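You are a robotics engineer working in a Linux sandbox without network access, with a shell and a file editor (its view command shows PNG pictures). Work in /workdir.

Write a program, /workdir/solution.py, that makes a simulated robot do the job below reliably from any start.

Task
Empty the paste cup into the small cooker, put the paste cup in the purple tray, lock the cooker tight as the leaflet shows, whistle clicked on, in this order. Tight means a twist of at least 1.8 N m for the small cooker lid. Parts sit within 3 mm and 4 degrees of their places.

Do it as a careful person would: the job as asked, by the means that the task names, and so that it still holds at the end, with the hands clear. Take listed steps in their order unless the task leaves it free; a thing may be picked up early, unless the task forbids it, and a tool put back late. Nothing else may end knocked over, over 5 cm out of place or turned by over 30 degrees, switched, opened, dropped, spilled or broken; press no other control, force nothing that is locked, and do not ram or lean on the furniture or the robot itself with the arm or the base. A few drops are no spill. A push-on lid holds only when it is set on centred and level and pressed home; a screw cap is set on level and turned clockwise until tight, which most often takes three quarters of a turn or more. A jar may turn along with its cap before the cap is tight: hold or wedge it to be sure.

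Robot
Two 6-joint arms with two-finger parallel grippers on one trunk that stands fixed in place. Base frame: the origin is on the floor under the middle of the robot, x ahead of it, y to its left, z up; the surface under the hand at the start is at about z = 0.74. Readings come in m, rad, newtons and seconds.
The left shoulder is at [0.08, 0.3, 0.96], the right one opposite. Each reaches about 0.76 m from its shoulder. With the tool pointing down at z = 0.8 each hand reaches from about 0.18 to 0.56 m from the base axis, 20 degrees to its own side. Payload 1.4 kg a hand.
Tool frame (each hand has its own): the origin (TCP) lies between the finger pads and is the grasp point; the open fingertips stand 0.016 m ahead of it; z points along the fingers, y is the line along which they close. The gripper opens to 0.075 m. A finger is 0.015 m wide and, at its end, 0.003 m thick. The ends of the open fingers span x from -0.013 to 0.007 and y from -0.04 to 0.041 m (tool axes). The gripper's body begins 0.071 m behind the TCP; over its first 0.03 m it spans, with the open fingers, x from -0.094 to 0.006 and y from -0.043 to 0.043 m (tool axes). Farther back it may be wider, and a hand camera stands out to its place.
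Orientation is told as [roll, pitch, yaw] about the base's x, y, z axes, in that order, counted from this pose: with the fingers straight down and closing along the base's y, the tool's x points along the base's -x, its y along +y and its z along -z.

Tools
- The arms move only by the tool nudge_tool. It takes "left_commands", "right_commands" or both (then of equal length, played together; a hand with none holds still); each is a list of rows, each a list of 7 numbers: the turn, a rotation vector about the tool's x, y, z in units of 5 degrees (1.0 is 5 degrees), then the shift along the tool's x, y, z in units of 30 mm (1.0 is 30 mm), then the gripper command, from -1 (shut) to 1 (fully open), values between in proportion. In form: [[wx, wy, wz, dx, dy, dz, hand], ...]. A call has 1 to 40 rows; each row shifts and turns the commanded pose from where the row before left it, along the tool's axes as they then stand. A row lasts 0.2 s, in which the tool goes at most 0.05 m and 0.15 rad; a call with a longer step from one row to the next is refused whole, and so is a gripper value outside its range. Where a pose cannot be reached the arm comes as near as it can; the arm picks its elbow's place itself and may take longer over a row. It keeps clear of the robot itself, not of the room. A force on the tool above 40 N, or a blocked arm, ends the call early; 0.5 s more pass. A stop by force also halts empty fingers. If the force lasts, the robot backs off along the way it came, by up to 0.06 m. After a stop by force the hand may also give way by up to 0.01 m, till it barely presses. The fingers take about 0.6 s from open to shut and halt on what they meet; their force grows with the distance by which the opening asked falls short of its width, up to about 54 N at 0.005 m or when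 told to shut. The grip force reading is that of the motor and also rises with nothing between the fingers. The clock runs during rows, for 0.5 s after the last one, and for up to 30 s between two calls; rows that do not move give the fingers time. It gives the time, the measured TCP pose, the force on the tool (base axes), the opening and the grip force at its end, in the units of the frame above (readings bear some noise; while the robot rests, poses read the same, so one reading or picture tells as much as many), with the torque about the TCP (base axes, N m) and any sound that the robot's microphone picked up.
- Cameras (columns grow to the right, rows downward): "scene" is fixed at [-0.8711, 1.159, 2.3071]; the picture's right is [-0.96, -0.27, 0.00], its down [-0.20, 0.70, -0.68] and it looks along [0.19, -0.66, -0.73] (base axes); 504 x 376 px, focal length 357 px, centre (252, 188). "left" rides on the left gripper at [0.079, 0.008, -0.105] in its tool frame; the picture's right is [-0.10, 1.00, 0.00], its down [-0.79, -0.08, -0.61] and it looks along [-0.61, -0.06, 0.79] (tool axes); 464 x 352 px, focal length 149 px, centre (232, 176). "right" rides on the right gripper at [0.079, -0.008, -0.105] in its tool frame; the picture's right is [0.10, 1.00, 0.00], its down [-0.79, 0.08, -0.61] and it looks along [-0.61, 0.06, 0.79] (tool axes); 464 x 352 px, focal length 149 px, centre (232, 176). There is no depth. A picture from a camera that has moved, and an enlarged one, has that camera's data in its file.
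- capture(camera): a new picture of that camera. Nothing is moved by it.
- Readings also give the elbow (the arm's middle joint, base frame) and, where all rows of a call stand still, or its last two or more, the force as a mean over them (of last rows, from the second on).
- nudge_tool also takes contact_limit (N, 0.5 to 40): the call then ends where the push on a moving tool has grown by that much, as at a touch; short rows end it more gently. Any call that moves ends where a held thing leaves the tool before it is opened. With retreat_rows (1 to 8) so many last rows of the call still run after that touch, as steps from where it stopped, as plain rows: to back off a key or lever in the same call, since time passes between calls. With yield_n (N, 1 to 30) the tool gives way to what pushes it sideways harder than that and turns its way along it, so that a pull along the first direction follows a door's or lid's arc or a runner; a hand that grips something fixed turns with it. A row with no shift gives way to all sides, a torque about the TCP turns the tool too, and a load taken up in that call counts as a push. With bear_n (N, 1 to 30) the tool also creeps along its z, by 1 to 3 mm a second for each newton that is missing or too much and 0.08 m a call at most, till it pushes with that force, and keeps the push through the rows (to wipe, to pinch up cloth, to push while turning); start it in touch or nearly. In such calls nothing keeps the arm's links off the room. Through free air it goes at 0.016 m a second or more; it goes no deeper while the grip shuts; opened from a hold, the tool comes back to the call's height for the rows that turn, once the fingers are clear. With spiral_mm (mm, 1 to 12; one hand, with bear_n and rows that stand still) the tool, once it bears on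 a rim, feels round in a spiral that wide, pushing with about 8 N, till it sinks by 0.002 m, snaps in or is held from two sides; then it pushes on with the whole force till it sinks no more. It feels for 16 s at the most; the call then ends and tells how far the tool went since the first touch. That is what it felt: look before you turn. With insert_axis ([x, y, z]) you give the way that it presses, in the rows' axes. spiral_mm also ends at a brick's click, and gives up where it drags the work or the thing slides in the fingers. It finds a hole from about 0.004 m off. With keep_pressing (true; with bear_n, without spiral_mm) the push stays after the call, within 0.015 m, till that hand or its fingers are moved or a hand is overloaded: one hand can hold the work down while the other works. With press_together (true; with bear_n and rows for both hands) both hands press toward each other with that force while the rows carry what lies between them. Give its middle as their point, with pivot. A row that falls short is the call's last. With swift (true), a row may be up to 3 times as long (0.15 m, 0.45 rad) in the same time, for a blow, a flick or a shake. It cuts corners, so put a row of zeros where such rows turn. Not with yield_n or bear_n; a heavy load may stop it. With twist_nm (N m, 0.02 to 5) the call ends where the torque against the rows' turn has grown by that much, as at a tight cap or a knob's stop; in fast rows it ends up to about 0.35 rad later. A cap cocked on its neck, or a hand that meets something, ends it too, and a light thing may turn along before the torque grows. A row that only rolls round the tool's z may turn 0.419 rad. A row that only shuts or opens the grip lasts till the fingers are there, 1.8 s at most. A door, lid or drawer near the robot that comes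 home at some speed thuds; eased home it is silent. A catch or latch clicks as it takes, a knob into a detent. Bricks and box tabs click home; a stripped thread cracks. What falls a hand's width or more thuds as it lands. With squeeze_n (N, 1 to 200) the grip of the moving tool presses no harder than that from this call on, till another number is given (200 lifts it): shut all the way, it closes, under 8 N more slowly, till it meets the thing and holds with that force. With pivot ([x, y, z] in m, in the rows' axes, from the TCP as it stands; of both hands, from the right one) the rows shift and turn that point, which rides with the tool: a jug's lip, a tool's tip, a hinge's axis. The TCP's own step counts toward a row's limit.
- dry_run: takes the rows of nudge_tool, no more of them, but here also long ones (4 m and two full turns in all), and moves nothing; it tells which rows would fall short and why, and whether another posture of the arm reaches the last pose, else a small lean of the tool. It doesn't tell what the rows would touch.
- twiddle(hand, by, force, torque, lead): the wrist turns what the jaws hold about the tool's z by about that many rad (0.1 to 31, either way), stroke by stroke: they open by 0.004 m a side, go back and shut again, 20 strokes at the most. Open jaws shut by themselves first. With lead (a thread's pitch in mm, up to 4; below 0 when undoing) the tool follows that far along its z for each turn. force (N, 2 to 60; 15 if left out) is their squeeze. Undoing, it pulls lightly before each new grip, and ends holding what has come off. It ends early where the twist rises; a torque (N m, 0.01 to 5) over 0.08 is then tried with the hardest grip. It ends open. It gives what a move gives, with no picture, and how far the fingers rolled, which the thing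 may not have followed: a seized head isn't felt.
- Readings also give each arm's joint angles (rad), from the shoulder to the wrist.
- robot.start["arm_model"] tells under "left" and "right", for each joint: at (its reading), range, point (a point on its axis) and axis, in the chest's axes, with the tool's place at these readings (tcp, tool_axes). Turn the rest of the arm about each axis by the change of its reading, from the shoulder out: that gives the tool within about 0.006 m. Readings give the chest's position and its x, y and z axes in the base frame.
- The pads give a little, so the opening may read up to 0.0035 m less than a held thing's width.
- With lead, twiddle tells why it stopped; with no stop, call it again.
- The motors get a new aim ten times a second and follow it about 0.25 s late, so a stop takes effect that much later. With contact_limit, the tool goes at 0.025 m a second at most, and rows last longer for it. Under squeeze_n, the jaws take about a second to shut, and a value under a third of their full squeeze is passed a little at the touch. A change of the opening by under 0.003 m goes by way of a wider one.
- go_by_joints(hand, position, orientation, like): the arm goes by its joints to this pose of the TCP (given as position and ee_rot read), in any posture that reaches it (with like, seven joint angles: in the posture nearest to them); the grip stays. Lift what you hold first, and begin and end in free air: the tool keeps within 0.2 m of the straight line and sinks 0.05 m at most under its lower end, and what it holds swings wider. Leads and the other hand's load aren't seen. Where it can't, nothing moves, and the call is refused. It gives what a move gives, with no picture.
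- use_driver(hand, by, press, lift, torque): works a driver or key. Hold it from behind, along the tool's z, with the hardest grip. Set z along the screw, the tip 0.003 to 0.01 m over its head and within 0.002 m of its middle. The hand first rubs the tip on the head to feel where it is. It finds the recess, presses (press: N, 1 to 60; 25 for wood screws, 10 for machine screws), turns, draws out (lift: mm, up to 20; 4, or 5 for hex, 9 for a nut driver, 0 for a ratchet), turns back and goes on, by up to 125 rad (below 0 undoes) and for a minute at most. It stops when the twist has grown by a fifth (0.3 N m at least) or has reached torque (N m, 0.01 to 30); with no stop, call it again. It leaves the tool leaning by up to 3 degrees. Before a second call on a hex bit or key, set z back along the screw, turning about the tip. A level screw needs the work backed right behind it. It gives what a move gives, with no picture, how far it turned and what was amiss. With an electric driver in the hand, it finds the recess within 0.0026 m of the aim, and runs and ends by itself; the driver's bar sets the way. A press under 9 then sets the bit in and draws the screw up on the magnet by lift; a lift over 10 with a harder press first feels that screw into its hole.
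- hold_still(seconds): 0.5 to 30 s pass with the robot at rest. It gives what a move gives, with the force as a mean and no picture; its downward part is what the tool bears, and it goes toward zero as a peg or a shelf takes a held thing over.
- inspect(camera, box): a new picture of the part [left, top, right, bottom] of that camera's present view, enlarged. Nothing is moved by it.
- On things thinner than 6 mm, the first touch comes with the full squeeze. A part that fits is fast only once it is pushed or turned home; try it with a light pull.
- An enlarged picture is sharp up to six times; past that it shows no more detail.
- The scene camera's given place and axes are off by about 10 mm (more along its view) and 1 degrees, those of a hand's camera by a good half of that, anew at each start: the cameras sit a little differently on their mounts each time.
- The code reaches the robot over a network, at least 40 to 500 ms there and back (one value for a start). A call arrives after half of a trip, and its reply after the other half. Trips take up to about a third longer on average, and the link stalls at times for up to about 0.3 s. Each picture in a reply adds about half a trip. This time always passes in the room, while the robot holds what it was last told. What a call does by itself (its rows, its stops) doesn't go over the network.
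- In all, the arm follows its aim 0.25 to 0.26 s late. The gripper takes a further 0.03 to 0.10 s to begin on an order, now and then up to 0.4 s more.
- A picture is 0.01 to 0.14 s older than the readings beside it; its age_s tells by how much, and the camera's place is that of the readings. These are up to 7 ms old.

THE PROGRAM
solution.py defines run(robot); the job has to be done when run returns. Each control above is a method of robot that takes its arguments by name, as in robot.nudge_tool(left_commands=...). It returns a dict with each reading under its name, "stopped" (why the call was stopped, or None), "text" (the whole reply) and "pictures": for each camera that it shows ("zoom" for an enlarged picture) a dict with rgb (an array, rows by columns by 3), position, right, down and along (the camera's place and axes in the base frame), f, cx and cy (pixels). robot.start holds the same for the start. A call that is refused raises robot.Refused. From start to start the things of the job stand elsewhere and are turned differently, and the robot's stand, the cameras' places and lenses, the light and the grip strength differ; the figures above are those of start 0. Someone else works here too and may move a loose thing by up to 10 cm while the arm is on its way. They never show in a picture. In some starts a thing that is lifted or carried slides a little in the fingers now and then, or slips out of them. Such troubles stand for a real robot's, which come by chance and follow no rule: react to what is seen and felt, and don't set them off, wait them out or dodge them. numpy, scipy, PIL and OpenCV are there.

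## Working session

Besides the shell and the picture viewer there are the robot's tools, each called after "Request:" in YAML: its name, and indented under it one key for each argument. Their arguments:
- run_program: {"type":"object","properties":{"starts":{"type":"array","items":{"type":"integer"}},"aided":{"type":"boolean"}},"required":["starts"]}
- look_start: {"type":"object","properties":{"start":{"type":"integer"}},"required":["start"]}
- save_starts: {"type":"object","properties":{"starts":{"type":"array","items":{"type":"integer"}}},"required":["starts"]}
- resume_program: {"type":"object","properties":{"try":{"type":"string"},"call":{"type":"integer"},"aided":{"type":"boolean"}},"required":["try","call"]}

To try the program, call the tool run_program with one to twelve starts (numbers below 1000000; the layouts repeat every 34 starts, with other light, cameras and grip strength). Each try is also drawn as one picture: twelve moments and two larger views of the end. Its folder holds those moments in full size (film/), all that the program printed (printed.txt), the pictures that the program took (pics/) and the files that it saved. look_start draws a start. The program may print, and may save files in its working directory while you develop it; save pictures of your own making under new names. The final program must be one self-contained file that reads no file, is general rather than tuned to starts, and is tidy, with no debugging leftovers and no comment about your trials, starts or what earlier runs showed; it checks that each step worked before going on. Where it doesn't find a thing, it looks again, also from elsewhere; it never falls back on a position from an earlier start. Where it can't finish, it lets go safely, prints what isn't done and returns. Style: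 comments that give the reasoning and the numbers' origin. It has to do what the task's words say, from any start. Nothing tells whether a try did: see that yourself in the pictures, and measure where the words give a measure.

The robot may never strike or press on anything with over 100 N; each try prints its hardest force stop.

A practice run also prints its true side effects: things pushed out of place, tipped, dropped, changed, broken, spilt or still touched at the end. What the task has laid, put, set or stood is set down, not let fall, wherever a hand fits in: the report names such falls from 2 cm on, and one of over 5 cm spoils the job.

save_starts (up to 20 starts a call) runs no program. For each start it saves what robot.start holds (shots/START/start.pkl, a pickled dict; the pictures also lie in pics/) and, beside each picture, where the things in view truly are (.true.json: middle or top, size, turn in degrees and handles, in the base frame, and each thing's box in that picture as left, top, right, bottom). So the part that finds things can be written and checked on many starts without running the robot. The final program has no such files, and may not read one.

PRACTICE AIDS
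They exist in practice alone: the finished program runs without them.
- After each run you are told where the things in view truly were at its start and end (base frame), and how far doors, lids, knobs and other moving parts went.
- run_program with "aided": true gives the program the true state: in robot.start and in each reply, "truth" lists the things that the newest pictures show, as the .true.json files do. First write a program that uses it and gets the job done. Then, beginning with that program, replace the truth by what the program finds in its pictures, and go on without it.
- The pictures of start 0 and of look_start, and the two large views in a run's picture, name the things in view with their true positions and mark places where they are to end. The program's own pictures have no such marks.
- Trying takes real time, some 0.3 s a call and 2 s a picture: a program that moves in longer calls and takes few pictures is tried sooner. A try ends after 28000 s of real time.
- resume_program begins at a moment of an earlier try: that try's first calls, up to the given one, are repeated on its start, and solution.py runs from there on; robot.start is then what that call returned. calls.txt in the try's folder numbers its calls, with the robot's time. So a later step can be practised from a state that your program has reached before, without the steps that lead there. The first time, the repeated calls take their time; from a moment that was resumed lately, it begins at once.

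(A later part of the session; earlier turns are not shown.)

```bash
cd /workdir; cat src/00_head.py src/10_geometry.py src/20_arm.py
```

```text
"""Load and lock a small pressure cooker with two arms and their hand cameras."""
import contextlib
import itertools

import cv2
import numpy as np
from scipy.linalg import null_space
from scipy.spatial.distance import cdist
from scipy.spatial.transform import Rotation

TABLE = 0.74  # height of the table top, from the robot's description
DEG = np.pi / 180


class Trouble(Exception):
    """A step did not go as planned. The work goes on with a fresh look, from the step `redo` if one is named."""

    def __init__(self, what, redo=None):
        super().__init__(what)
        self.redo = redo


class NoWay(Trouble):
    """An arm has found no free way, or was halted short of the robot itself."""
# ------------------------------------------------------------------ geometry
# Poses are 4 x 4 matrices; all helpers also take stacks of them.

def turn(axis, angle):
    """A rotation about the x (0), y (1) or z (2) axis."""
    angle = np.asarray(angle, float)
    pose = np.tile(np.eye(4), angle.shape + (1, 1))
    i, j = (axis + 1) % 3, (axis + 2) % 3
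    pose[..., i, i] = pose[..., j, j] = np.cos(angle)
    pose[..., j, i] = np.sin(angle)
    pose[..., i, j] = -np.sin(angle)
    return pose


def vectors(*parts):
    return np.stack(np.broadcast_arrays(*parts), -1).astype(float)


def shift(x=0.0, y=0.0, z=0.0):
    offset = vectors(x, y, z)
    pose = np.tile(np.eye(4), offset.shape[:-1] + (1, 1))
    pose[..., :3, 3] = offset
    return pose


def upright(x, y, z, yaw=0.0):
    return shift(x, y, z) @ turn(2, yaw)


def small_move(step):
    """The pose for a rotation vector and a shift, given as six numbers."""
    step = np.asarray(step, float)
    pose = shift(*np.moveaxis(step[..., 3:], -1, 0))
    pose[..., :3, :3] = Rotation.from_rotvec(step[..., :3]).as_matrix()
    return pose


def invert(pose):
    return np.linalg.inv(pose)


def difference(a, b):
    """Rotation vector and shift that lead from a to b, in a's axes."""
    step = invert(a) @ b
    return np.concatenate([Rotation.from_matrix(step[..., :3, :3]).as_rotvec(), step[..., :3, 3]], -1)


def place(pose, points):
    """Points given in the pose's frame, in its parent's frame."""
    return points @ np.swapaxes(pose[..., :3, :3], -1, -2) + pose[..., None, :3, 3]


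def origin(pose):
    return pose[..., :3, 3]


def heading(pose):
    return np.arctan2(pose[..., 1, 0], pose[..., 0, 0])


def attitude(pose):
    """A pose without its shift."""
    return shift(*-origin(pose)) @ pose


def lean(pose):
    return np.arccos(np.clip(pose[..., 2, 2], -1, 1))


def length(vector):
    return np.linalg.norm(vector, axis=-1)


def unit(vector):
    return vector / (length(vector)[..., None] + 1e-12)


def screws(axes, points):
    """Columns (spin, velocity at the base origin) for unit turns about lines."""
    return np.hstack([axes, np.cross(points, axes)]).T


UP = np.array([0.0, 0.0, 1.0])
DOWN = turn(1, np.pi)  # the tool's axes with the fingers straight down


def hand(x, y, z, yaw, tilt):
    """A tool pose whose fingers point `tilt` off straight down, toward `yaw`."""
    return upright(x, y, z, yaw) @ turn(1, -np.asarray(tilt)) @ DOWN
# ---------------------------------------------------------------------- arms

JOINTS = [0, 1, 3, 4, 5, 6]  # of the seven reported joints, the third is fixed
OPEN = 0.075
# How far a joint rests behind its command after a move (friction over stiffness, and play), and its stiffness
# in N m per rad. Both come from the joints' step responses; the lag is refined while the arm works.
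LAG = np.array([0.6, 1.15, 0.9, 0.9, 0.75, 0.6]) * DEG
STIFFNESS = np.array([80.0, 80.0, 80.0, 10.0, 10.0, 10.0])
PLAY = np.array([0.19, 0.07, 0.04, 0.04, 0.15, 0.0]) * DEG  # by this a link trails its motor, as the cameras measure
SCATTER = 0.7 * DEG  # sticking and slipping never changes the lag by more than this
SHOULDER = np.eye(6)[1]  # a positive turn of it lowers the hand


class Arm:
    """Kinematics and command state of one arm.

    Joint angles are base, shoulder, elbow, wrist pitch, wrist yaw and roll. They are always the true
    ones: the motors' readings less their play, plus `offset`. The cameras calibrate that offset, the pose
    of the arm's `foot`, and the `mount` of its camera.
    """

    def __init__(self, start, name):
        self.name = name
        self.side = 1 if name == "left" else -1
        model, chest = start["arm_model"][name], np.array(start["chest position"])
        point, axis = np.array(model["point"])[JOINTS] + chest, np.array(model["axis"])[JOINTS]
        tool = shift(*(chest + model["tcp"]))
        tool[:3, :3] = Rotation.from_matrix(np.transpose(model["tool_axes"])).as_matrix()
        wrist = point[5] + axis[5] * ((point[4] - point[5]) @ axis[5])  # where the last two axes cross
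        self.base = np.r_[point[0, :2], point[1, 2]]
        self.foot = shift(*self.base)
        self.links = length(np.diff([self.base, *point[1:4], wrist], axis=0))
        self.wrist_to_tool = (origin(tool) - wrist) @ tool[:3, :3]
        self.offset, self.play = np.zeros(6), np.zeros(6)
        # The model's readings and ranges, carried over to the angles used here.
        self.q = self.solve(tool)
        self.sign = np.sign((self.screws()[:3].T * axis).sum(1))
        self.zero = self.q - self.sign * np.array(model["at"])[JOINTS]
        self.limits = np.sort(self.zero + self.sign * np.array(model["range"])[JOINTS].T, axis=0)
        self.limits[0, 2] = 15 * DEG  # a straighter elbow has no reach left to correct with
        self.reading = self.sensed(start)
        self.read(start)
        self.command = self.q.copy()
        self.opening = OPEN
        self.lag, self.bias = LAG.copy(), np.zeros(6)  # the bias is the lead that the arm's own weight takes
        self.force, self.point = np.zeros(3), np.zeros(3)  # what the tool is to exert, and where on it (tool axes)
        self.travel = np.zeros(6)  # of each joint, since the last picture
        self.snags = []  # postures in which the robot's guard has halted it before the body
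        # The camera's nominal mount, from the robot's description.
        along = np.array([-0.610, -0.060 * self.side, 0.790])
        right = np.array([-0.060 * self.side, 0.610, 0.0])
        self.mount = shift(0.0792, 0.0079 * self.side, -0.1048)
        self.mount[:3, :3] = np.transpose([v / length(v) for v in (right, np.cross(along, right), along)])

    def sensed(self, reply):
        """The motors' angles, from the reported tool pose, which has finer digits than the joint readings."""
        pose = shift(*reply[self.name + "_position"] - self.base)
        pose[:3, :3] = Rotation.from_euler("xyz", reply[self.name + "_ee_rot"]).as_matrix()
        return self.solve(self.foot @ pose @ DOWN)

    def read(self, reply):
        before, self.reading = self.reading, self.sensed(reply)
        self.play = np.clip(self.play + self.reading - before, -PLAY, PLAY)
        self.q = self.reading - self.play + self.offset
        self.width = reply[self.name + "_width"]
        self.wrench = np.r_[reply[self.name + "_wrist_torque"],
                            reply.get(self.name + "_mean force", reply[self.name + "_contact_force"])]

    def chain(self, q):
        """The tool pose, and the places of base, shoulder, elbow, wrist pitch joint and wrist centre."""
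        base, shoulder, elbow, pitch, yaw, roll = np.moveaxis(q, -1, 0)
        slope = vectors(0, shoulder, shoulder + elbow, shoulder + elbow + pitch + np.pi / 2)
        out, drop = (np.cumsum(np.insert(self.links * f(slope), 0, 0, axis=-1), -1) for f in (np.cos, np.sin))
        points = vectors(out * np.cos(base)[..., None], out * np.sin(base)[..., None], -drop)
        tool = turn(2, base) @ turn(1, shoulder + elbow + pitch) @ turn(0, yaw) @ DOWN @ turn(2, roll)
        tool[..., :3, 3] = points[..., 4, :] + tool[..., :3, :3] @ self.wrist_to_tool
        return self.foot @ tool, place(self.foot, points)

    def tool(self, q=None):
        return self.chain(self.q if q is None else q)[0]

    def camera(self):
        return self.tool() @ self.mount

    def solve(self, tool):
        """Joint angles for tool poses, elbow up. A pose out of reach gives a straight elbow."""
        tool = invert(self.foot) @ tool
        x, y, z = np.moveaxis(origin(tool) - tool[..., :3, :3] @ self.wrist_to_tool, -1, 0)
        base = np.arctan2(y, x)
        seen = turn(2, -base) @ tool
        slope, yaw = np.arctan2(-seen[..., 0, 2], -seen[..., 2, 2]), np.arcsin(np.clip(seen[..., 1, 2], -1, 1))
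        roll = heading(DOWN @ turn(0, -yaw) @ turn(1, -slope) @ seen)
        first, upper, fore, last = self.links
        out, drop = np.hypot(x, y) - first + last * np.sin(slope), -z - last * np.cos(slope)
        elbow = np.arccos(np.clip((out**2 + drop**2 - upper**2 - fore**2) / (2 * upper * fore), -1, 1))
        shoulder = np.arctan2(drop, out) - np.arctan2(fore * np.sin(elbow), upper + fore * np.cos(elbow))
        return vectors(base, shoulder, elbow, slope - shoulder - elbow, yaw, roll)

    def slack(self, q):
        """The angle by which a posture stays inside the joint ranges; negative if it does not."""
        q = q - self.offset
        return np.minimum(q - self.limits[0], self.limits[1] - q).min(-1)

    def screws(self, q=None):
        q = self.q if q is None else q
        tool, points = self.chain(q)
        link = self.foot @ turn(2, q[0]) @ turn(1, q[1:4].sum())
        axes = np.array([self.foot[:3, 2], link[:3, 1], link[:3, 1], link[:3, 1], link[:3, 0], tool[:3, 2]])
        return screws(axes, points[[0, 1, 2, 3, 4, 4]])

    def jacobian(self, q, point):
        """The velocity of a point on the tool (tool axes) for each joint."""
        twist, at = self.screws(q), place(self.tool(q), np.array([point]))[0]
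        return twist[3:] + np.cross(twist[:3].T, at).T

    def deflection(self, q, force, point):
        """How far the command must lead the joints for a point on the tool to exert a force."""
        return force @ self.jacobian(q, point) / STIFFNESS

    def sag(self, q):
        return self.deflection(q, self.force, self.point)

    def lead(self):
        """How far the command leads each joint, beyond what its weight and the tool's force take."""
        return self.command - (self.q - self.offset) - self.sag(self.q) - self.bias

    def aim(self, q, lead=0.0):
        """The command for a posture. With no lead, friction holds the joints equally well both ways."""
        return np.clip(q - self.offset + self.sag(q) + self.bias + lead, *self.limits)

    def commands(self, path):
        """Commands that make the soft, sticky joints follow a path, and how each joint is driven at its end.

        A joint only moves once its command leads it by the friction lag, so the lead swings over to that
        lag as soon as the path asks for about 0.15 degrees in a new direction.
        """
        last, lead, commands, driven = self.q, self.lead(), [], np.zeros(6)
        for q in path:
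            change, last = q - last, q
            lead = lead + 14 * change
            driven = np.where(abs(change) < 1e-9, driven, np.sign(lead) * (abs(lead) >= self.lag))
            lead = np.clip(lead, -self.lag, self.lag)
            commands.append(self.aim(q, lead))
        return np.array(commands), driven

    def learn(self, driven):
        """After a move through free air, each driven joint shows its lag. What is no mere scatter counts in full."""
        surprise = (self.lead() - driven * self.lag) * abs(driven)
        scatter = np.clip(surprise, -SCATTER, SCATTER)
        self.bias = self.bias + surprise - 0.7 * scatter
        self.lag = np.clip(self.lag + 0.1 * scatter * driven, 0.6 * LAG, 1.6 * LAG)


def paced(arm, path, pace):
    """Resample a joint path into rows that start and end gently; pace 1 is about 0.2 m a second."""
    tools = arm.tool(path)
    steps = difference(tools[:-1], tools[1:])
    cost = np.max([length(steps[:, :3]) / 0.13, length(steps[:, 3:]) / 0.04,
                   abs(np.diff(path, axis=0)).max(1) / 0.16], axis=0) + 1e-9
    way = np.r_[0, np.cumsum(cost)]
    count = int(way[-1] / pace) + 3
    speed = np.minimum(np.minimum(np.arange(count) + 1, count - np.arange(count)), 3)
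    marks = np.cumsum(speed) / speed.sum() * way[-1]
    return np.transpose([np.interp(marks, way, joint) for joint in path.T])


class Motors:
    """Sends joint commands to the robot as rows and keeps the arms' readings up to date."""

    def __init__(self, robot):
        self.robot = robot
        self.arms = [Arm(robot.start, name) for name in ("left", "right")]
        self.heard = ""

    def take(self, reply):
        for arm in self.arms:
            before = arm.q
            arm.read(reply)
            arm.travel += abs(arm.q - before)
        self.heard += " ".join(line for line in reply["text"].splitlines() if "heard" in line)

    def send(self, commands, rest=1):
        """Play {arm: joint commands} together, then rest for some rows."""
        count = max(map(len, commands.values())) + rest
        poses = {}
        for arm, goals in commands.items():
            goals = np.vstack([arm.command, *goals])
            poses[arm] = arm.tool(goals[np.minimum(np.arange(count + 1), len(goals) - 1)])
            arm.command = goals[-1]
        steps = {arm: difference(pose[:-1], pose[1:]) for arm, pose in poses.items()}
        # A row may turn 0.15 rad and go 0.05 m; longer ones are cut into equal parts.
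        parts = np.max([np.maximum(length(s[:, :3]) / 0.145, length(s[:, 3:]) / 0.048) for s in steps.values()], 0)
        rows = {arm: [] for arm in steps}
        for arm, (index, n) in itertools.product(steps, enumerate(parts.astype(int) + 1)):
            spin, way = steps[arm][index, :3] / n, steps[arm][index, 3:] / n
            for part in range(n):
                along = Rotation.from_rotvec(-spin * part).apply(way)
                rows[arm].append(np.r_[spin / (5 * DEG), along / 0.03, 2 * arm.opening / OPEN - 1].tolist())
        for first in range(0, len(rows[arm]), 40):
            reply = self.robot.nudge_tool(**{a.name + "_commands": r[first:first + 40] for a, r in rows.items()})
            self.take(reply)
            self.check(reply, commands)

    def check(self, reply, arms):
        """An arm that would meet the robot falls short without a stop. Either way its command is taken back."""
        notes = {line.split()[0]: line for line in reply["text"].splitlines() if "would meet" in line}
        for arm in arms:
            if reply["stopped"] or arm.name in notes:
                arm.command = arm.reading.copy()
            if "body" in notes.get(arm.name, ""):
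                arm.snags.append(arm.q)
        if reply["stopped"]:
            raise Trouble(reply["stopped"])
        if notes:
            raise NoWay("an arm came too close to the robot")

    def follow(self, paths, pace=1.0, touch=False):
        """Move along {arm: joint path}. With `touch` the arm may end in contact, which teaches nothing."""
        plans = {arm: arm.commands(paced(arm, np.vstack([arm.q, path]), pace)) for arm, path in paths.items()}
        self.send({arm: plan[0] for arm, plan in plans.items()})
        if not touch:
            for arm, (_, driven) in plans.items():
                arm.learn(driven)

    def adjust(self, arm, change):
        """Move joints by tiny angles: each must first take up its friction lag in that direction."""
        way, lead = np.sign(change), arm.lead()
        lead = np.where(way == 0, lead, way * np.maximum(0.9 * arm.lag, way * lead))
        self.send({arm: [arm.aim(arm.q + change, lead)]})
        arm.learn(way)

    def sink(self, arm, point, depth):
        """Lower a point of the tool at 2 cm a second with the shoulder alone.

        Whatever friction does, the point then stays on one known arc. Each millimetre that it is
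        stopped short presses with about 0.4 N.
        """
        angles = np.linspace(0, -depth / arm.jacobian(arm.q, point)[2, 1], int(abs(depth) / 0.004) + 2)
        self.send({arm: [arm.aim(arm.q + angle * SHOULDER, arm.lag * SHOULDER) for angle in angles]})

    def exert(self, arm, force, point):
        """Change the force that a point of the tool exerts, in a few even steps."""
        before = arm.sag(arm.q)
        arm.force, arm.point = force, point
        goal = np.clip(arm.command + arm.sag(arm.q) - before, *arm.limits)
        self.send({arm: np.linspace(arm.command, goal, 5)[1:]})

    def jaws(self, arm, opening):
        """Set the opening while the arm rests without pushing."""
        arm.opening = opening
        try:
            self.send({arm: [arm.aim(arm.q)]}, rest=3)
        except Trouble:  # the jolt of letting go of something fixed can halt the fingers
            self.send({arm: [arm.aim(arm.q)]}, rest=3)
```

```bash
cd /workdir; cat src/30_things.py
```

```text
# -------------------------------------------------------------------- things
# Each thing has its frame at the middle of its foot, with x along its handle. Sizes are the parts' own,
# measured on them.

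GREY, PURPLE, YELLOW, STEEL, RED, DARK, WHITE, GLOSS, ANY = range(9)  # colour features; ANY expects nothing


def ring(radius, z, count):
    angle = (np.arange(count) + 0.5) * 2 * np.pi / count
    return vectors(radius * np.cos(angle), radius * np.sin(angle), z)


class Drum:
    """An upright cylinder, or a ring if it has a hole."""

    def __init__(self, radius, low, high, hole=-1.0):
        self.radius, self.low, self.high, self.hole = radius, low, high, hole

    def sideways(self, x, y):
        out = np.hypot(x, y)
        return np.maximum(out - self.radius, self.hole - out)

    def distance(self, points):
        side = self.sideways(points[..., 0], points[..., 1])
        level = np.maximum(points[..., 2] - self.high, self.low - points[..., 2])
        return np.hypot(np.maximum(side, 0), np.maximum(level, 0)) + np.minimum(np.maximum(side, level), 0)

    def skin(self):
        count = int(self.radius / 0.003) + 6
        return np.vstack([ring(self.radius, z, count) for z in (self.low, self.high)])


class Block(Drum):
    """A box, given by its spans along x and y."""

    def __init__(self, xs, ys, low, high):
        self.xs, self.ys, self.low, self.high = xs, ys, low, high

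    def sideways(self, x, y):
        x, y = np.maximum(self.xs[0] - x, x - self.xs[1]), np.maximum(self.ys[0] - y, y - self.ys[1])
        return np.hypot(np.maximum(x, 0), np.maximum(y, 0)) + np.minimum(np.maximum(x, y), 0)

    def skin(self):
        return np.array(list(itertools.product(np.linspace(*self.xs, 6), self.ys, (self.low, self.high))))


# An outline is a function of the eye's place in the thing's frame. It gives one row for each edge point:
# the point, the outward normal, the tangent, the feature found inside, and how far inside to test it.

def edge_rows(points, normals, tangents, feature, inset):
    points, normals, tangents = np.broadcast_arrays(points, normals, tangents)
    return np.hstack([points, normals, tangents, np.tile([feature, inset], (len(points), 1))])


def wall(points, normals, high, feature, inset):
    """An upright wall's outline is its foot where it faces the eye, and its top where it faces away."""
    def outline(eye):
        facing = ((eye - points) * normals).sum(1) > 0
        seen = np.c_[points[:, :2], np.where(facing == (eye[2] > points[:, 2]), points[:, 2], high)]
        return edge_rows(seen, normals, np.cross([0, 0, 1], normals), feature, inset)
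    return outline


def arc(radius, z, feature, inset, count=40):
    """The foot of a round wall, on the side that faces the eye."""
    def outline(eye):
        angle = np.arctan2(eye[1], eye[0]) + np.linspace(-0.9, 0.9, count) * np.arccos(min(radius / length(eye[:2]), 1))
        normals = vectors(np.cos(angle), np.sin(angle), 0)
        rows = edge_rows(radius * normals + [0, 0, z], normals, np.cross([0, 0, 1], normals), feature, inset)
        return rows if length(eye[:2]) > 0.4 * abs(eye[2] - z) + radius else rows[:0]  # hidden from above
    return outline


def circle(radius, low, high, feature, inset, count=60, hole=False):
    return wall(ring(radius, low, count), ring(-1.0 if hole else 1.0, 0, count), high, feature, inset)


def border(corners, feature, inset, spacing=0.008):
    """A wall through corners (x, y, low, high) that run anticlockwise, and its mirror image about x."""
    corners, points, normals = np.array(corners), [], []
    for a, b in zip(corners, corners[1:]):
        count = int(length((b - a)[:2]) / spacing) + 1
        points += [a + (b - a) * (i + 0.5) / count for i in range(count)]
        normals += [np.array([b[1] - a[1], a[0] - b[0], 0]) / length((b - a)[:2])] * count
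    points, normals = np.vstack([points, np.multiply(points, [1, -1, 1, 1])]), np.array(normals)
    return wall(points[:, :3], np.vstack([normals, normals * [1, -1, 1]]), points[:, 3], feature, inset)


def flanks(xs, ys, low, high, feature=ANY):
    """The two upright lines at which a wall through some points turns away from the eye."""
    corners = vectors(xs, ys, 0)
    middle = corners.mean(0)

    def outline(eye):
        rays, sight = (corners - eye)[:, :2], (middle - eye)[:2]
        angle = np.arctan2(rays @ [-sight[1], sight[0]], rays @ sight)
        points = corners[np.repeat([angle.argmin(), angle.argmax()], 5)]
        heights = vectors(0, 0, np.tile(np.linspace(low, high, 5), 2))
        rows = edge_rows(points + heights, points - middle, [0, 0, 1], feature, 0.004)
        return rows if length(rays).min() > 0.6 * abs(eye[2] - high) else rows[:0]  # too short from above
    return outline


def silhouette(profile, feature, inset, count):
    """The outline of a convex turned shape from any side; its profile is given as corners (radius, z)."""
    corners = np.vstack([ring(radius, z, 48) for radius, z in profile])

    def outline(eye):
        rays, sight = corners - eye, corners.mean(0) - eye
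        flat = rays @ null_space(sight[None]) / (rays @ sight)[:, None]
        hull = cv2.convexHull(flat.astype(np.float32), returnPoints=False)[:, 0]
        hull = np.r_[hull, hull[0]]
        way = np.r_[0, np.cumsum(length(np.diff(flat[hull], axis=0)))]
        at = np.interp((np.arange(count) + 0.5) / count * way[-1], way, np.arange(len(hull)))
        first, second = corners[hull[at.astype(int)]], corners[hull[at.astype(int) + 1]]
        points = first + (at % 1)[:, None] * (second - first)
        return edge_rows(points, points - corners.mean(0), unit(second - first), feature, inset)
    return outline


class Thing:
    """A part with its shape for planning (`solids`), for finding (`spots`) and for measuring (`edges`).

    `spots` are (feature, points, weight) that do not depend on how it is turned. `pose` is relative to
    `parent`: an arm's tool, another thing, or None for the base frame. Once it has been `handled`, it may
    have fallen. A tall thing may then lie in one of its odd `stances` and show its `side` spots; a flat one
    may lean any way, which only its `marks` tell.
    """

    def __init__(self, name, solids, spots, edges, turns=False, weight=0.0, centre=(0, 0, 0), stances=None, side=None,
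                 marks=()):
        self.name, self.solids, self.spots, self.edges, self.turns = name, solids, spots, edges, turns
        self.weight, self.centre = weight, np.array([centre], float)
        self.stances, self.side, self.marks = stances, side, marks
        self.pose = self.parent = None
        self.taken = self.lost = None  # the point of it at which the jaws have shut, and its pose when it left them
        self.hidden = self.handled = self.fallen = self.full = False
        self.skin = np.vstack([solid.skin() for solid in solids]) if solids else None
        self.size = length(self.skin).max() if solids else 0.0

    def world(self):
        if self.parent is None:
            return self.pose
        return (self.parent.tool() if isinstance(self.parent, Arm) else self.parent.world()) @ self.pose

    def holder(self):
        return self.parent if isinstance(self.parent, Arm) else None

    def outline(self, eye):
        """All edge rows, with their normals turned square to the line of sight."""
        rows = np.vstack([edge(eye) for edge in self.edges])
        square = unit(np.cross(rows[:, 6:9], rows[:, :3] - eye))
        rows[:, 3:6] = square * np.sign((square * rows[:, 3:6]).sum(1))[:, None]
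        return rows

    def distance(self, points):
        return np.min([solid.distance(points) for solid in self.solids], axis=0)


TRAY_FLOOR = 0.004
TRAY_HALF = np.array([0.11, 0.155])
GASKET_REST = 0.014  # the gasket waits on four posts, which stand crosswise in the tray
GASKET_RADIUS = 0.0765  # of the middle of its section
POT_TOP = 0.108
GASKET_SEAT = 0.105  # the ledge inside the pot's rim
LID_SEAT = 0.098  # the skirt of a seated lid reaches 10 mm below the pot's rim
PIN_TOP, WHISTLE_SEAT = 0.0485, 0.0355  # above the lid's foot
HANDLE_END = 0.2138
# The cooker as a floor for what falls on it: heights at some radii, without its lid and with it.
COOKER_RADII, OPEN_TOP, SHUT_TOP = (0.045, 0.07, 0.087, 0.094), (0.085, 0.109, 0.109, 0), (0.122, 0.118, 0.114, 0)


def handle(low, high):
    """Solids and outlines of the long handle, which the pot and the lid have alike."""
    corners = np.array([(HANDLE_END, 0), (HANDLE_END, 0.0085), (0.2072, 0.0139), (0.14, 0.0124), (0.115, 0.0177),
                        (0.09, 0.0184)])
    ends = flanks(*np.vstack([corners, corners * [1, -1]]).T, low + 0.003, high - 0.003, GLOSS)

    def tip(eye):
        rows = ends(eye)
        return rows[rows[:, 0] > 0.2]
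    root = Block((0.071, 0.125), (-0.0185, 0.0185), low, high)
    grip = Block((0.12, HANDLE_END), (-0.014, 0.014), low, high)
    return [root, grip], [border([(x, y, low, high) for x, y in corners], GLOSS, 0.005), tip]


def lying(radius, pivot, tilt):
    """A round thing on its side, at all headings about a point of its axis."""
    return turn(2, np.arange(0, 360, 20) * DEG) @ shift(-pivot, 0, radius) @ turn(1, tilt * DEG)


def back(radius, heights):
    """Points along the upper side of a thing that is `lying`."""
    across = np.array([-0.55, 0, 0.55])[:, None]
    return vectors(-radius * np.cos(across), radius * np.sin(across), heights).reshape(-1, 3)


def halo(radius, z):
    """A level ring about a point on the axis of a thing that is `lying`."""
    return ring(radius, 0, 12)[:, ::-1] + [0, 0, z]


def make_things():
    # Upright steel walls mirror the table, so only their upper faces look grey.
    blocks, edges = handle(0.0737, 0.0888)
    pot = Thing(
        "pot",
        [Drum(0.076, 0, 0.1), Drum(0.0845, 0.101, 0.108), Block((-0.104, -0.075), (-0.023, 0.023), 0.077, 0.086),
         *blocks],
        [(GREY, ring(0.079, 0.107, 24), 1), (GREY, ring(0.06, 0.107, 12), -0.4), (GREY, ring(0.098, 0.107, 16), -0.6)],
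        [circle(0.0842, 0.1075, 0.108, GREY, 0.004), circle(0.0738, 0.1028, 0.1056, GREY, 0.004, 48, hole=True), *edges,
         flanks(*ring(0.0759, 0, 120).T[:2], 0.015, 0.07), arc(0.0752, 0.0078, ANY, 0.004, 12),
         border([(x, y, 0.0783, 0.085) for x, y in ((-0.088, 0.023), (-0.104, 0.023), (-0.104, 0))], GREY, 0.005)],
        turns=True)
    blocks, edges = handle(0.017, 0.0316)
    lid = Thing(
        "lid",
        [Drum(0.089, 0, 0.016), Drum(0.05, 0.01, 0.025), Drum(0.004, 0.02, 0.05),
         Block((0.1, 0.195), (-0.0107, 0.0107), 0, 0.017), *blocks],
        [(GREY, ring(0.035, 0.025, 8), 0.5), (GREY, ring(0.064, 0.02, 20), 0.5), (GREY, ring(0.105, 0.006, 24), -1)],
        [circle(0.0866, 0.0131, 0.0167, GREY, 0.005, 72), arc(0.0882, 0, ANY, 0.004, 24), *edges,
         border([(0.19, 0.0107, 0.001, 0.017), (0.11, 0.0107, 0.001, 0.017)], GLOSS, 0.005)],
        turns=True, weight=3.2, centre=(0.06, 0, 0.02),
        # Leaning, it mirrors the table. There remain the white arrow, the dark handle, and the brass valve on grey.
        marks=[(WHITE, vectors(0.1, [-0.008, 0, 0.008], 0.0316), 0.3),
               (WHITE, vectors([0.082, 0.118] * 3, np.repeat([-0.008, 0, 0.008], 2), 0.0316), -0.3),
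               (DARK, vectors(np.linspace(0.125, 0.205, 6), 0, 0.028), 0.2), (GREY, vectors([-0.035], 0, 0.028), -0.15),
               (GREY, np.vstack([ring(0.02, 0.025, 4), ring(0.055, 0.022, 10)]), 0.3)])
    gasket = Thing(
        "gasket", [Drum(0.0805, 0, 0.006, hole=0.0725)],
        [(DARK, ring(GASKET_RADIUS, 0.003, 24), 1), (DARK, ring(0.063, 0.003, 12), -0.5),
         (DARK, ring(0.09, 0.003, 12), -0.5)],
        [circle(0.0805, 0.0005, 0.0041, DARK, 0.004), circle(0.0721, 0.0005, 0.0041, DARK, 0.004, hole=True)],
        weight=0.2)
    cup = Thing(
        "cup", [Drum(0.028, 0, 0.072)],
        [(YELLOW, ring(0.018, 0.072, 12), 1), (YELLOW, ring(0.038, 0.072, 12), -1)],
        [circle(0.0274, 0.0715, 0.0715, STEEL, 0.004, 36),
         silhouette([(0.0232, 0), (0.0247, 0.002), (0.0276, 0.0715)], STEEL, 0.004, 28)],
        weight=1.0, centre=(0, 0, 0.03), stances=lying(0.0247, 0.036, 87.6),
        side=[(STEEL, back(0.026, [0.006, 0.026, 0.046, 0.066]), 1), (STEEL, halo(0.05, 0.036) * [1, 0.8, 1], -1)])
    whistle = Thing(
        "whistle", [Drum(0.014, 0, 0.018), Drum(0.011, 0.018, 0.031)],
        [(RED, ring(0.006, 0.029, 6), 1), (RED, ring(0.024, 0.025, 10), -1)],
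        [silhouette([(0.0111, 0.0192), (0.0111, 0.029), (0.0092, 0.0306), (0.003, 0.031)], RED, 0.004, 36),
         silhouette([(0.012, 0), (0.014, 0.003), (0.014, 0.015), (0.0111, 0.0192)], ANY, 0.004, 24)],
        weight=0.6, centre=(0, 0, 0.012), stances=lying(0.015, 0.025, 93),
        side=[(RED, back(0.011, [0.024, 0.028]), 1), (RED, halo(0.022, 0.025), -1),
              (GREY, back(0.014, [0.005, 0.012]), 0.4), (GREY, halo(0.03, 0.015), -0.4)])
    cup.full = True
    sides = [[(0.1092, 0), (0.1092, 0.14)], [(0.095, 0.1542), (-0.095, 0.1542)], [(-0.1092, 0.14), (-0.1092, 0)]]
    tray = Thing(
        "tray",
        [Block((x - 0.004, x + 0.004), (-0.155, 0.155), 0, 0.014) for x in (-0.106, 0.106)]
        + [Block((-0.11, 0.11), (y - 0.004, y + 0.004), 0, 0.014) for y in (-0.151, 0.151)],
        [(PURPLE, ring(r, 0, int(110 * r) + 3), 2.5 * r * (1 - (r / 0.18)**2)) for r in np.arange(0.015, 0.21, 0.02)],
        [border([(x, y, 0.009, 0.009) for x, y in side], PURPLE, 0.006, 0.012) for side in sides], turns=True)
    # The gasket's posts and the leaflet are only ever obstacles. The leaflet is a tent card that faces the robot.
    spans = [((middle - 0.01, middle + 0.01), (-0.003, 0.003)) for middle in (-GASKET_RADIUS, GASKET_RADIUS)]
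    posts = Thing("posts", [Block(*span[::way], 0, GASKET_REST) for span in spans for way in (1, -1)], [], [])

    def face(ys, zs):
        return vectors(0.364 * np.array(zs)[:, None], ys, np.array(zs)[:, None]).reshape(-1, 3)
    across, upward = np.linspace(-0.2, 0.2, 12), np.linspace(0.01, 0.25, 8)
    leaflet = Thing(
        "leaflet", [Block((x, 0.2), (-0.24, 0.24), 0, top) for x, top in ((-0.012, 0.09), (0.02, 0.18), (0.05, 0.27))],
        [(WHITE, face(across, upward), 1), (WHITE, face(across, [0.008]), 0.5),
         (GREY, face(across, [0]) - [0.012, 0, 0], -0.6),
         (WHITE, face([-0.2, 0.2], upward), 0.4), (WHITE, face([-0.225, 0.225], upward), -0.4)], [])
    return tray, pot, lid, cup, gasket, whistle, posts, leaflet


# A finger's section at some heights along the tool's z: its thickness at the camera's side (x = 5.6 mm)
# and the x of its far edge, in mm.
FINGER_Z = np.array([-62, -41, -33, -25, -17, -9, -1, 7, 13.4, 15.5])
FINGER_THICKNESS = np.array([22, 20.3, 17, 13.6, 10.1, 7.1, 5.8, 4.3, 3.1, 1.5])
FINGER_FAR = np.array([-85, -55, -47.3, -40.8, -34.3, -28.1, -21.5, -13.4, -6.9, -4.4])


def finger_edges(width, side, z):
    """Points on a finger's outer near edge, inner near edge and far edge."""
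    inner = width * 500 - 0.12
    return [vectors(x, side * y, z) / 1000 for x, y in (
        (5.6, inner + np.interp(z, FINGER_Z, FINGER_THICKNESS)), (5.6, inner),
        (np.interp(z, FINGER_Z, FINGER_FAR), inner + 0.041 * (15 - z)))]


def make_fingers(arm):
    """The fingers as a thing of known place, by which the camera's mount is calibrated."""
    def outline(_):
        rows = []
        for side in (-1, 1):
            near = finger_edges(arm.width, side, np.linspace(-38, 12.5, 30))[0]
            far = finger_edges(arm.width, side, np.linspace(-23, 12, 22))[2]
            tip = vectors(0.0051, side * (arm.width / 2 + np.array([0.0006, 0.0009, 0.0012])), 0.016)
            for points, normal in ((near, [0, side, 0]), (far, [0, -side, 0]), (tip, [0, 0, 1])):
                rows.append(edge_rows(points, normal, np.gradient(points, axis=0) * 1000, DARK, 0.0015))
        return np.vstack(rows)
    fingers = Thing("fingers", [], [], [outline])
    fingers.pose, fingers.parent = np.eye(4), arm
    return fingers


def balls(points, radius):
    return np.concatenate([points, np.broadcast_to(radius, points.shape[:-1])[..., None]], -1)


def hand_parts(width):
    """The hand as convex groups of balls (x, y, z, radius) in tool axes; the fingers come first."""
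    parts = []
    for side in (-1, 1):
        outer, inner, far = finger_edges(width, side, FINGER_Z)
        parts.append(balls(np.vstack([outer, inner, far, (outer + far)[:5] / 2]), 0.0005))
    body = itertools.product(np.linspace(-0.08, -0.008, 4), np.linspace(-0.04, 0.04, 4), [-0.085])
    return parts + [balls(np.array(list(body)), 0.017), balls(vectors(-0.044, 0, [-0.115, -0.14, -0.166]), 0.034),
                    np.array([[0.086, 0, -0.113, 0.02], [0.055, 0, -0.125, 0.01], [0.025, 0, -0.125, 0.01]])]


def link_parts(joints):
    """Upper arm, forearm and wrist link as rows of balls in the base frame."""
    parts = []
    for first, count, radius in ((1, 5, 0.04), (2, 7, 0.035), (3, 2, 0.038)):
        a, b = joints[..., first:first + 1, :], joints[..., first + 1:first + 2, :]
        parts.append(balls(a + (b - a) * np.linspace(0, 1, count)[:, None], radius))
    return parts


def arm_parts(arm, q, width):
    tool, joints = arm.chain(q)
    return [balls(place(tool, part[:, :3]), part[:, 3]) for part in hand_parts(width)] + link_parts(joints)
```

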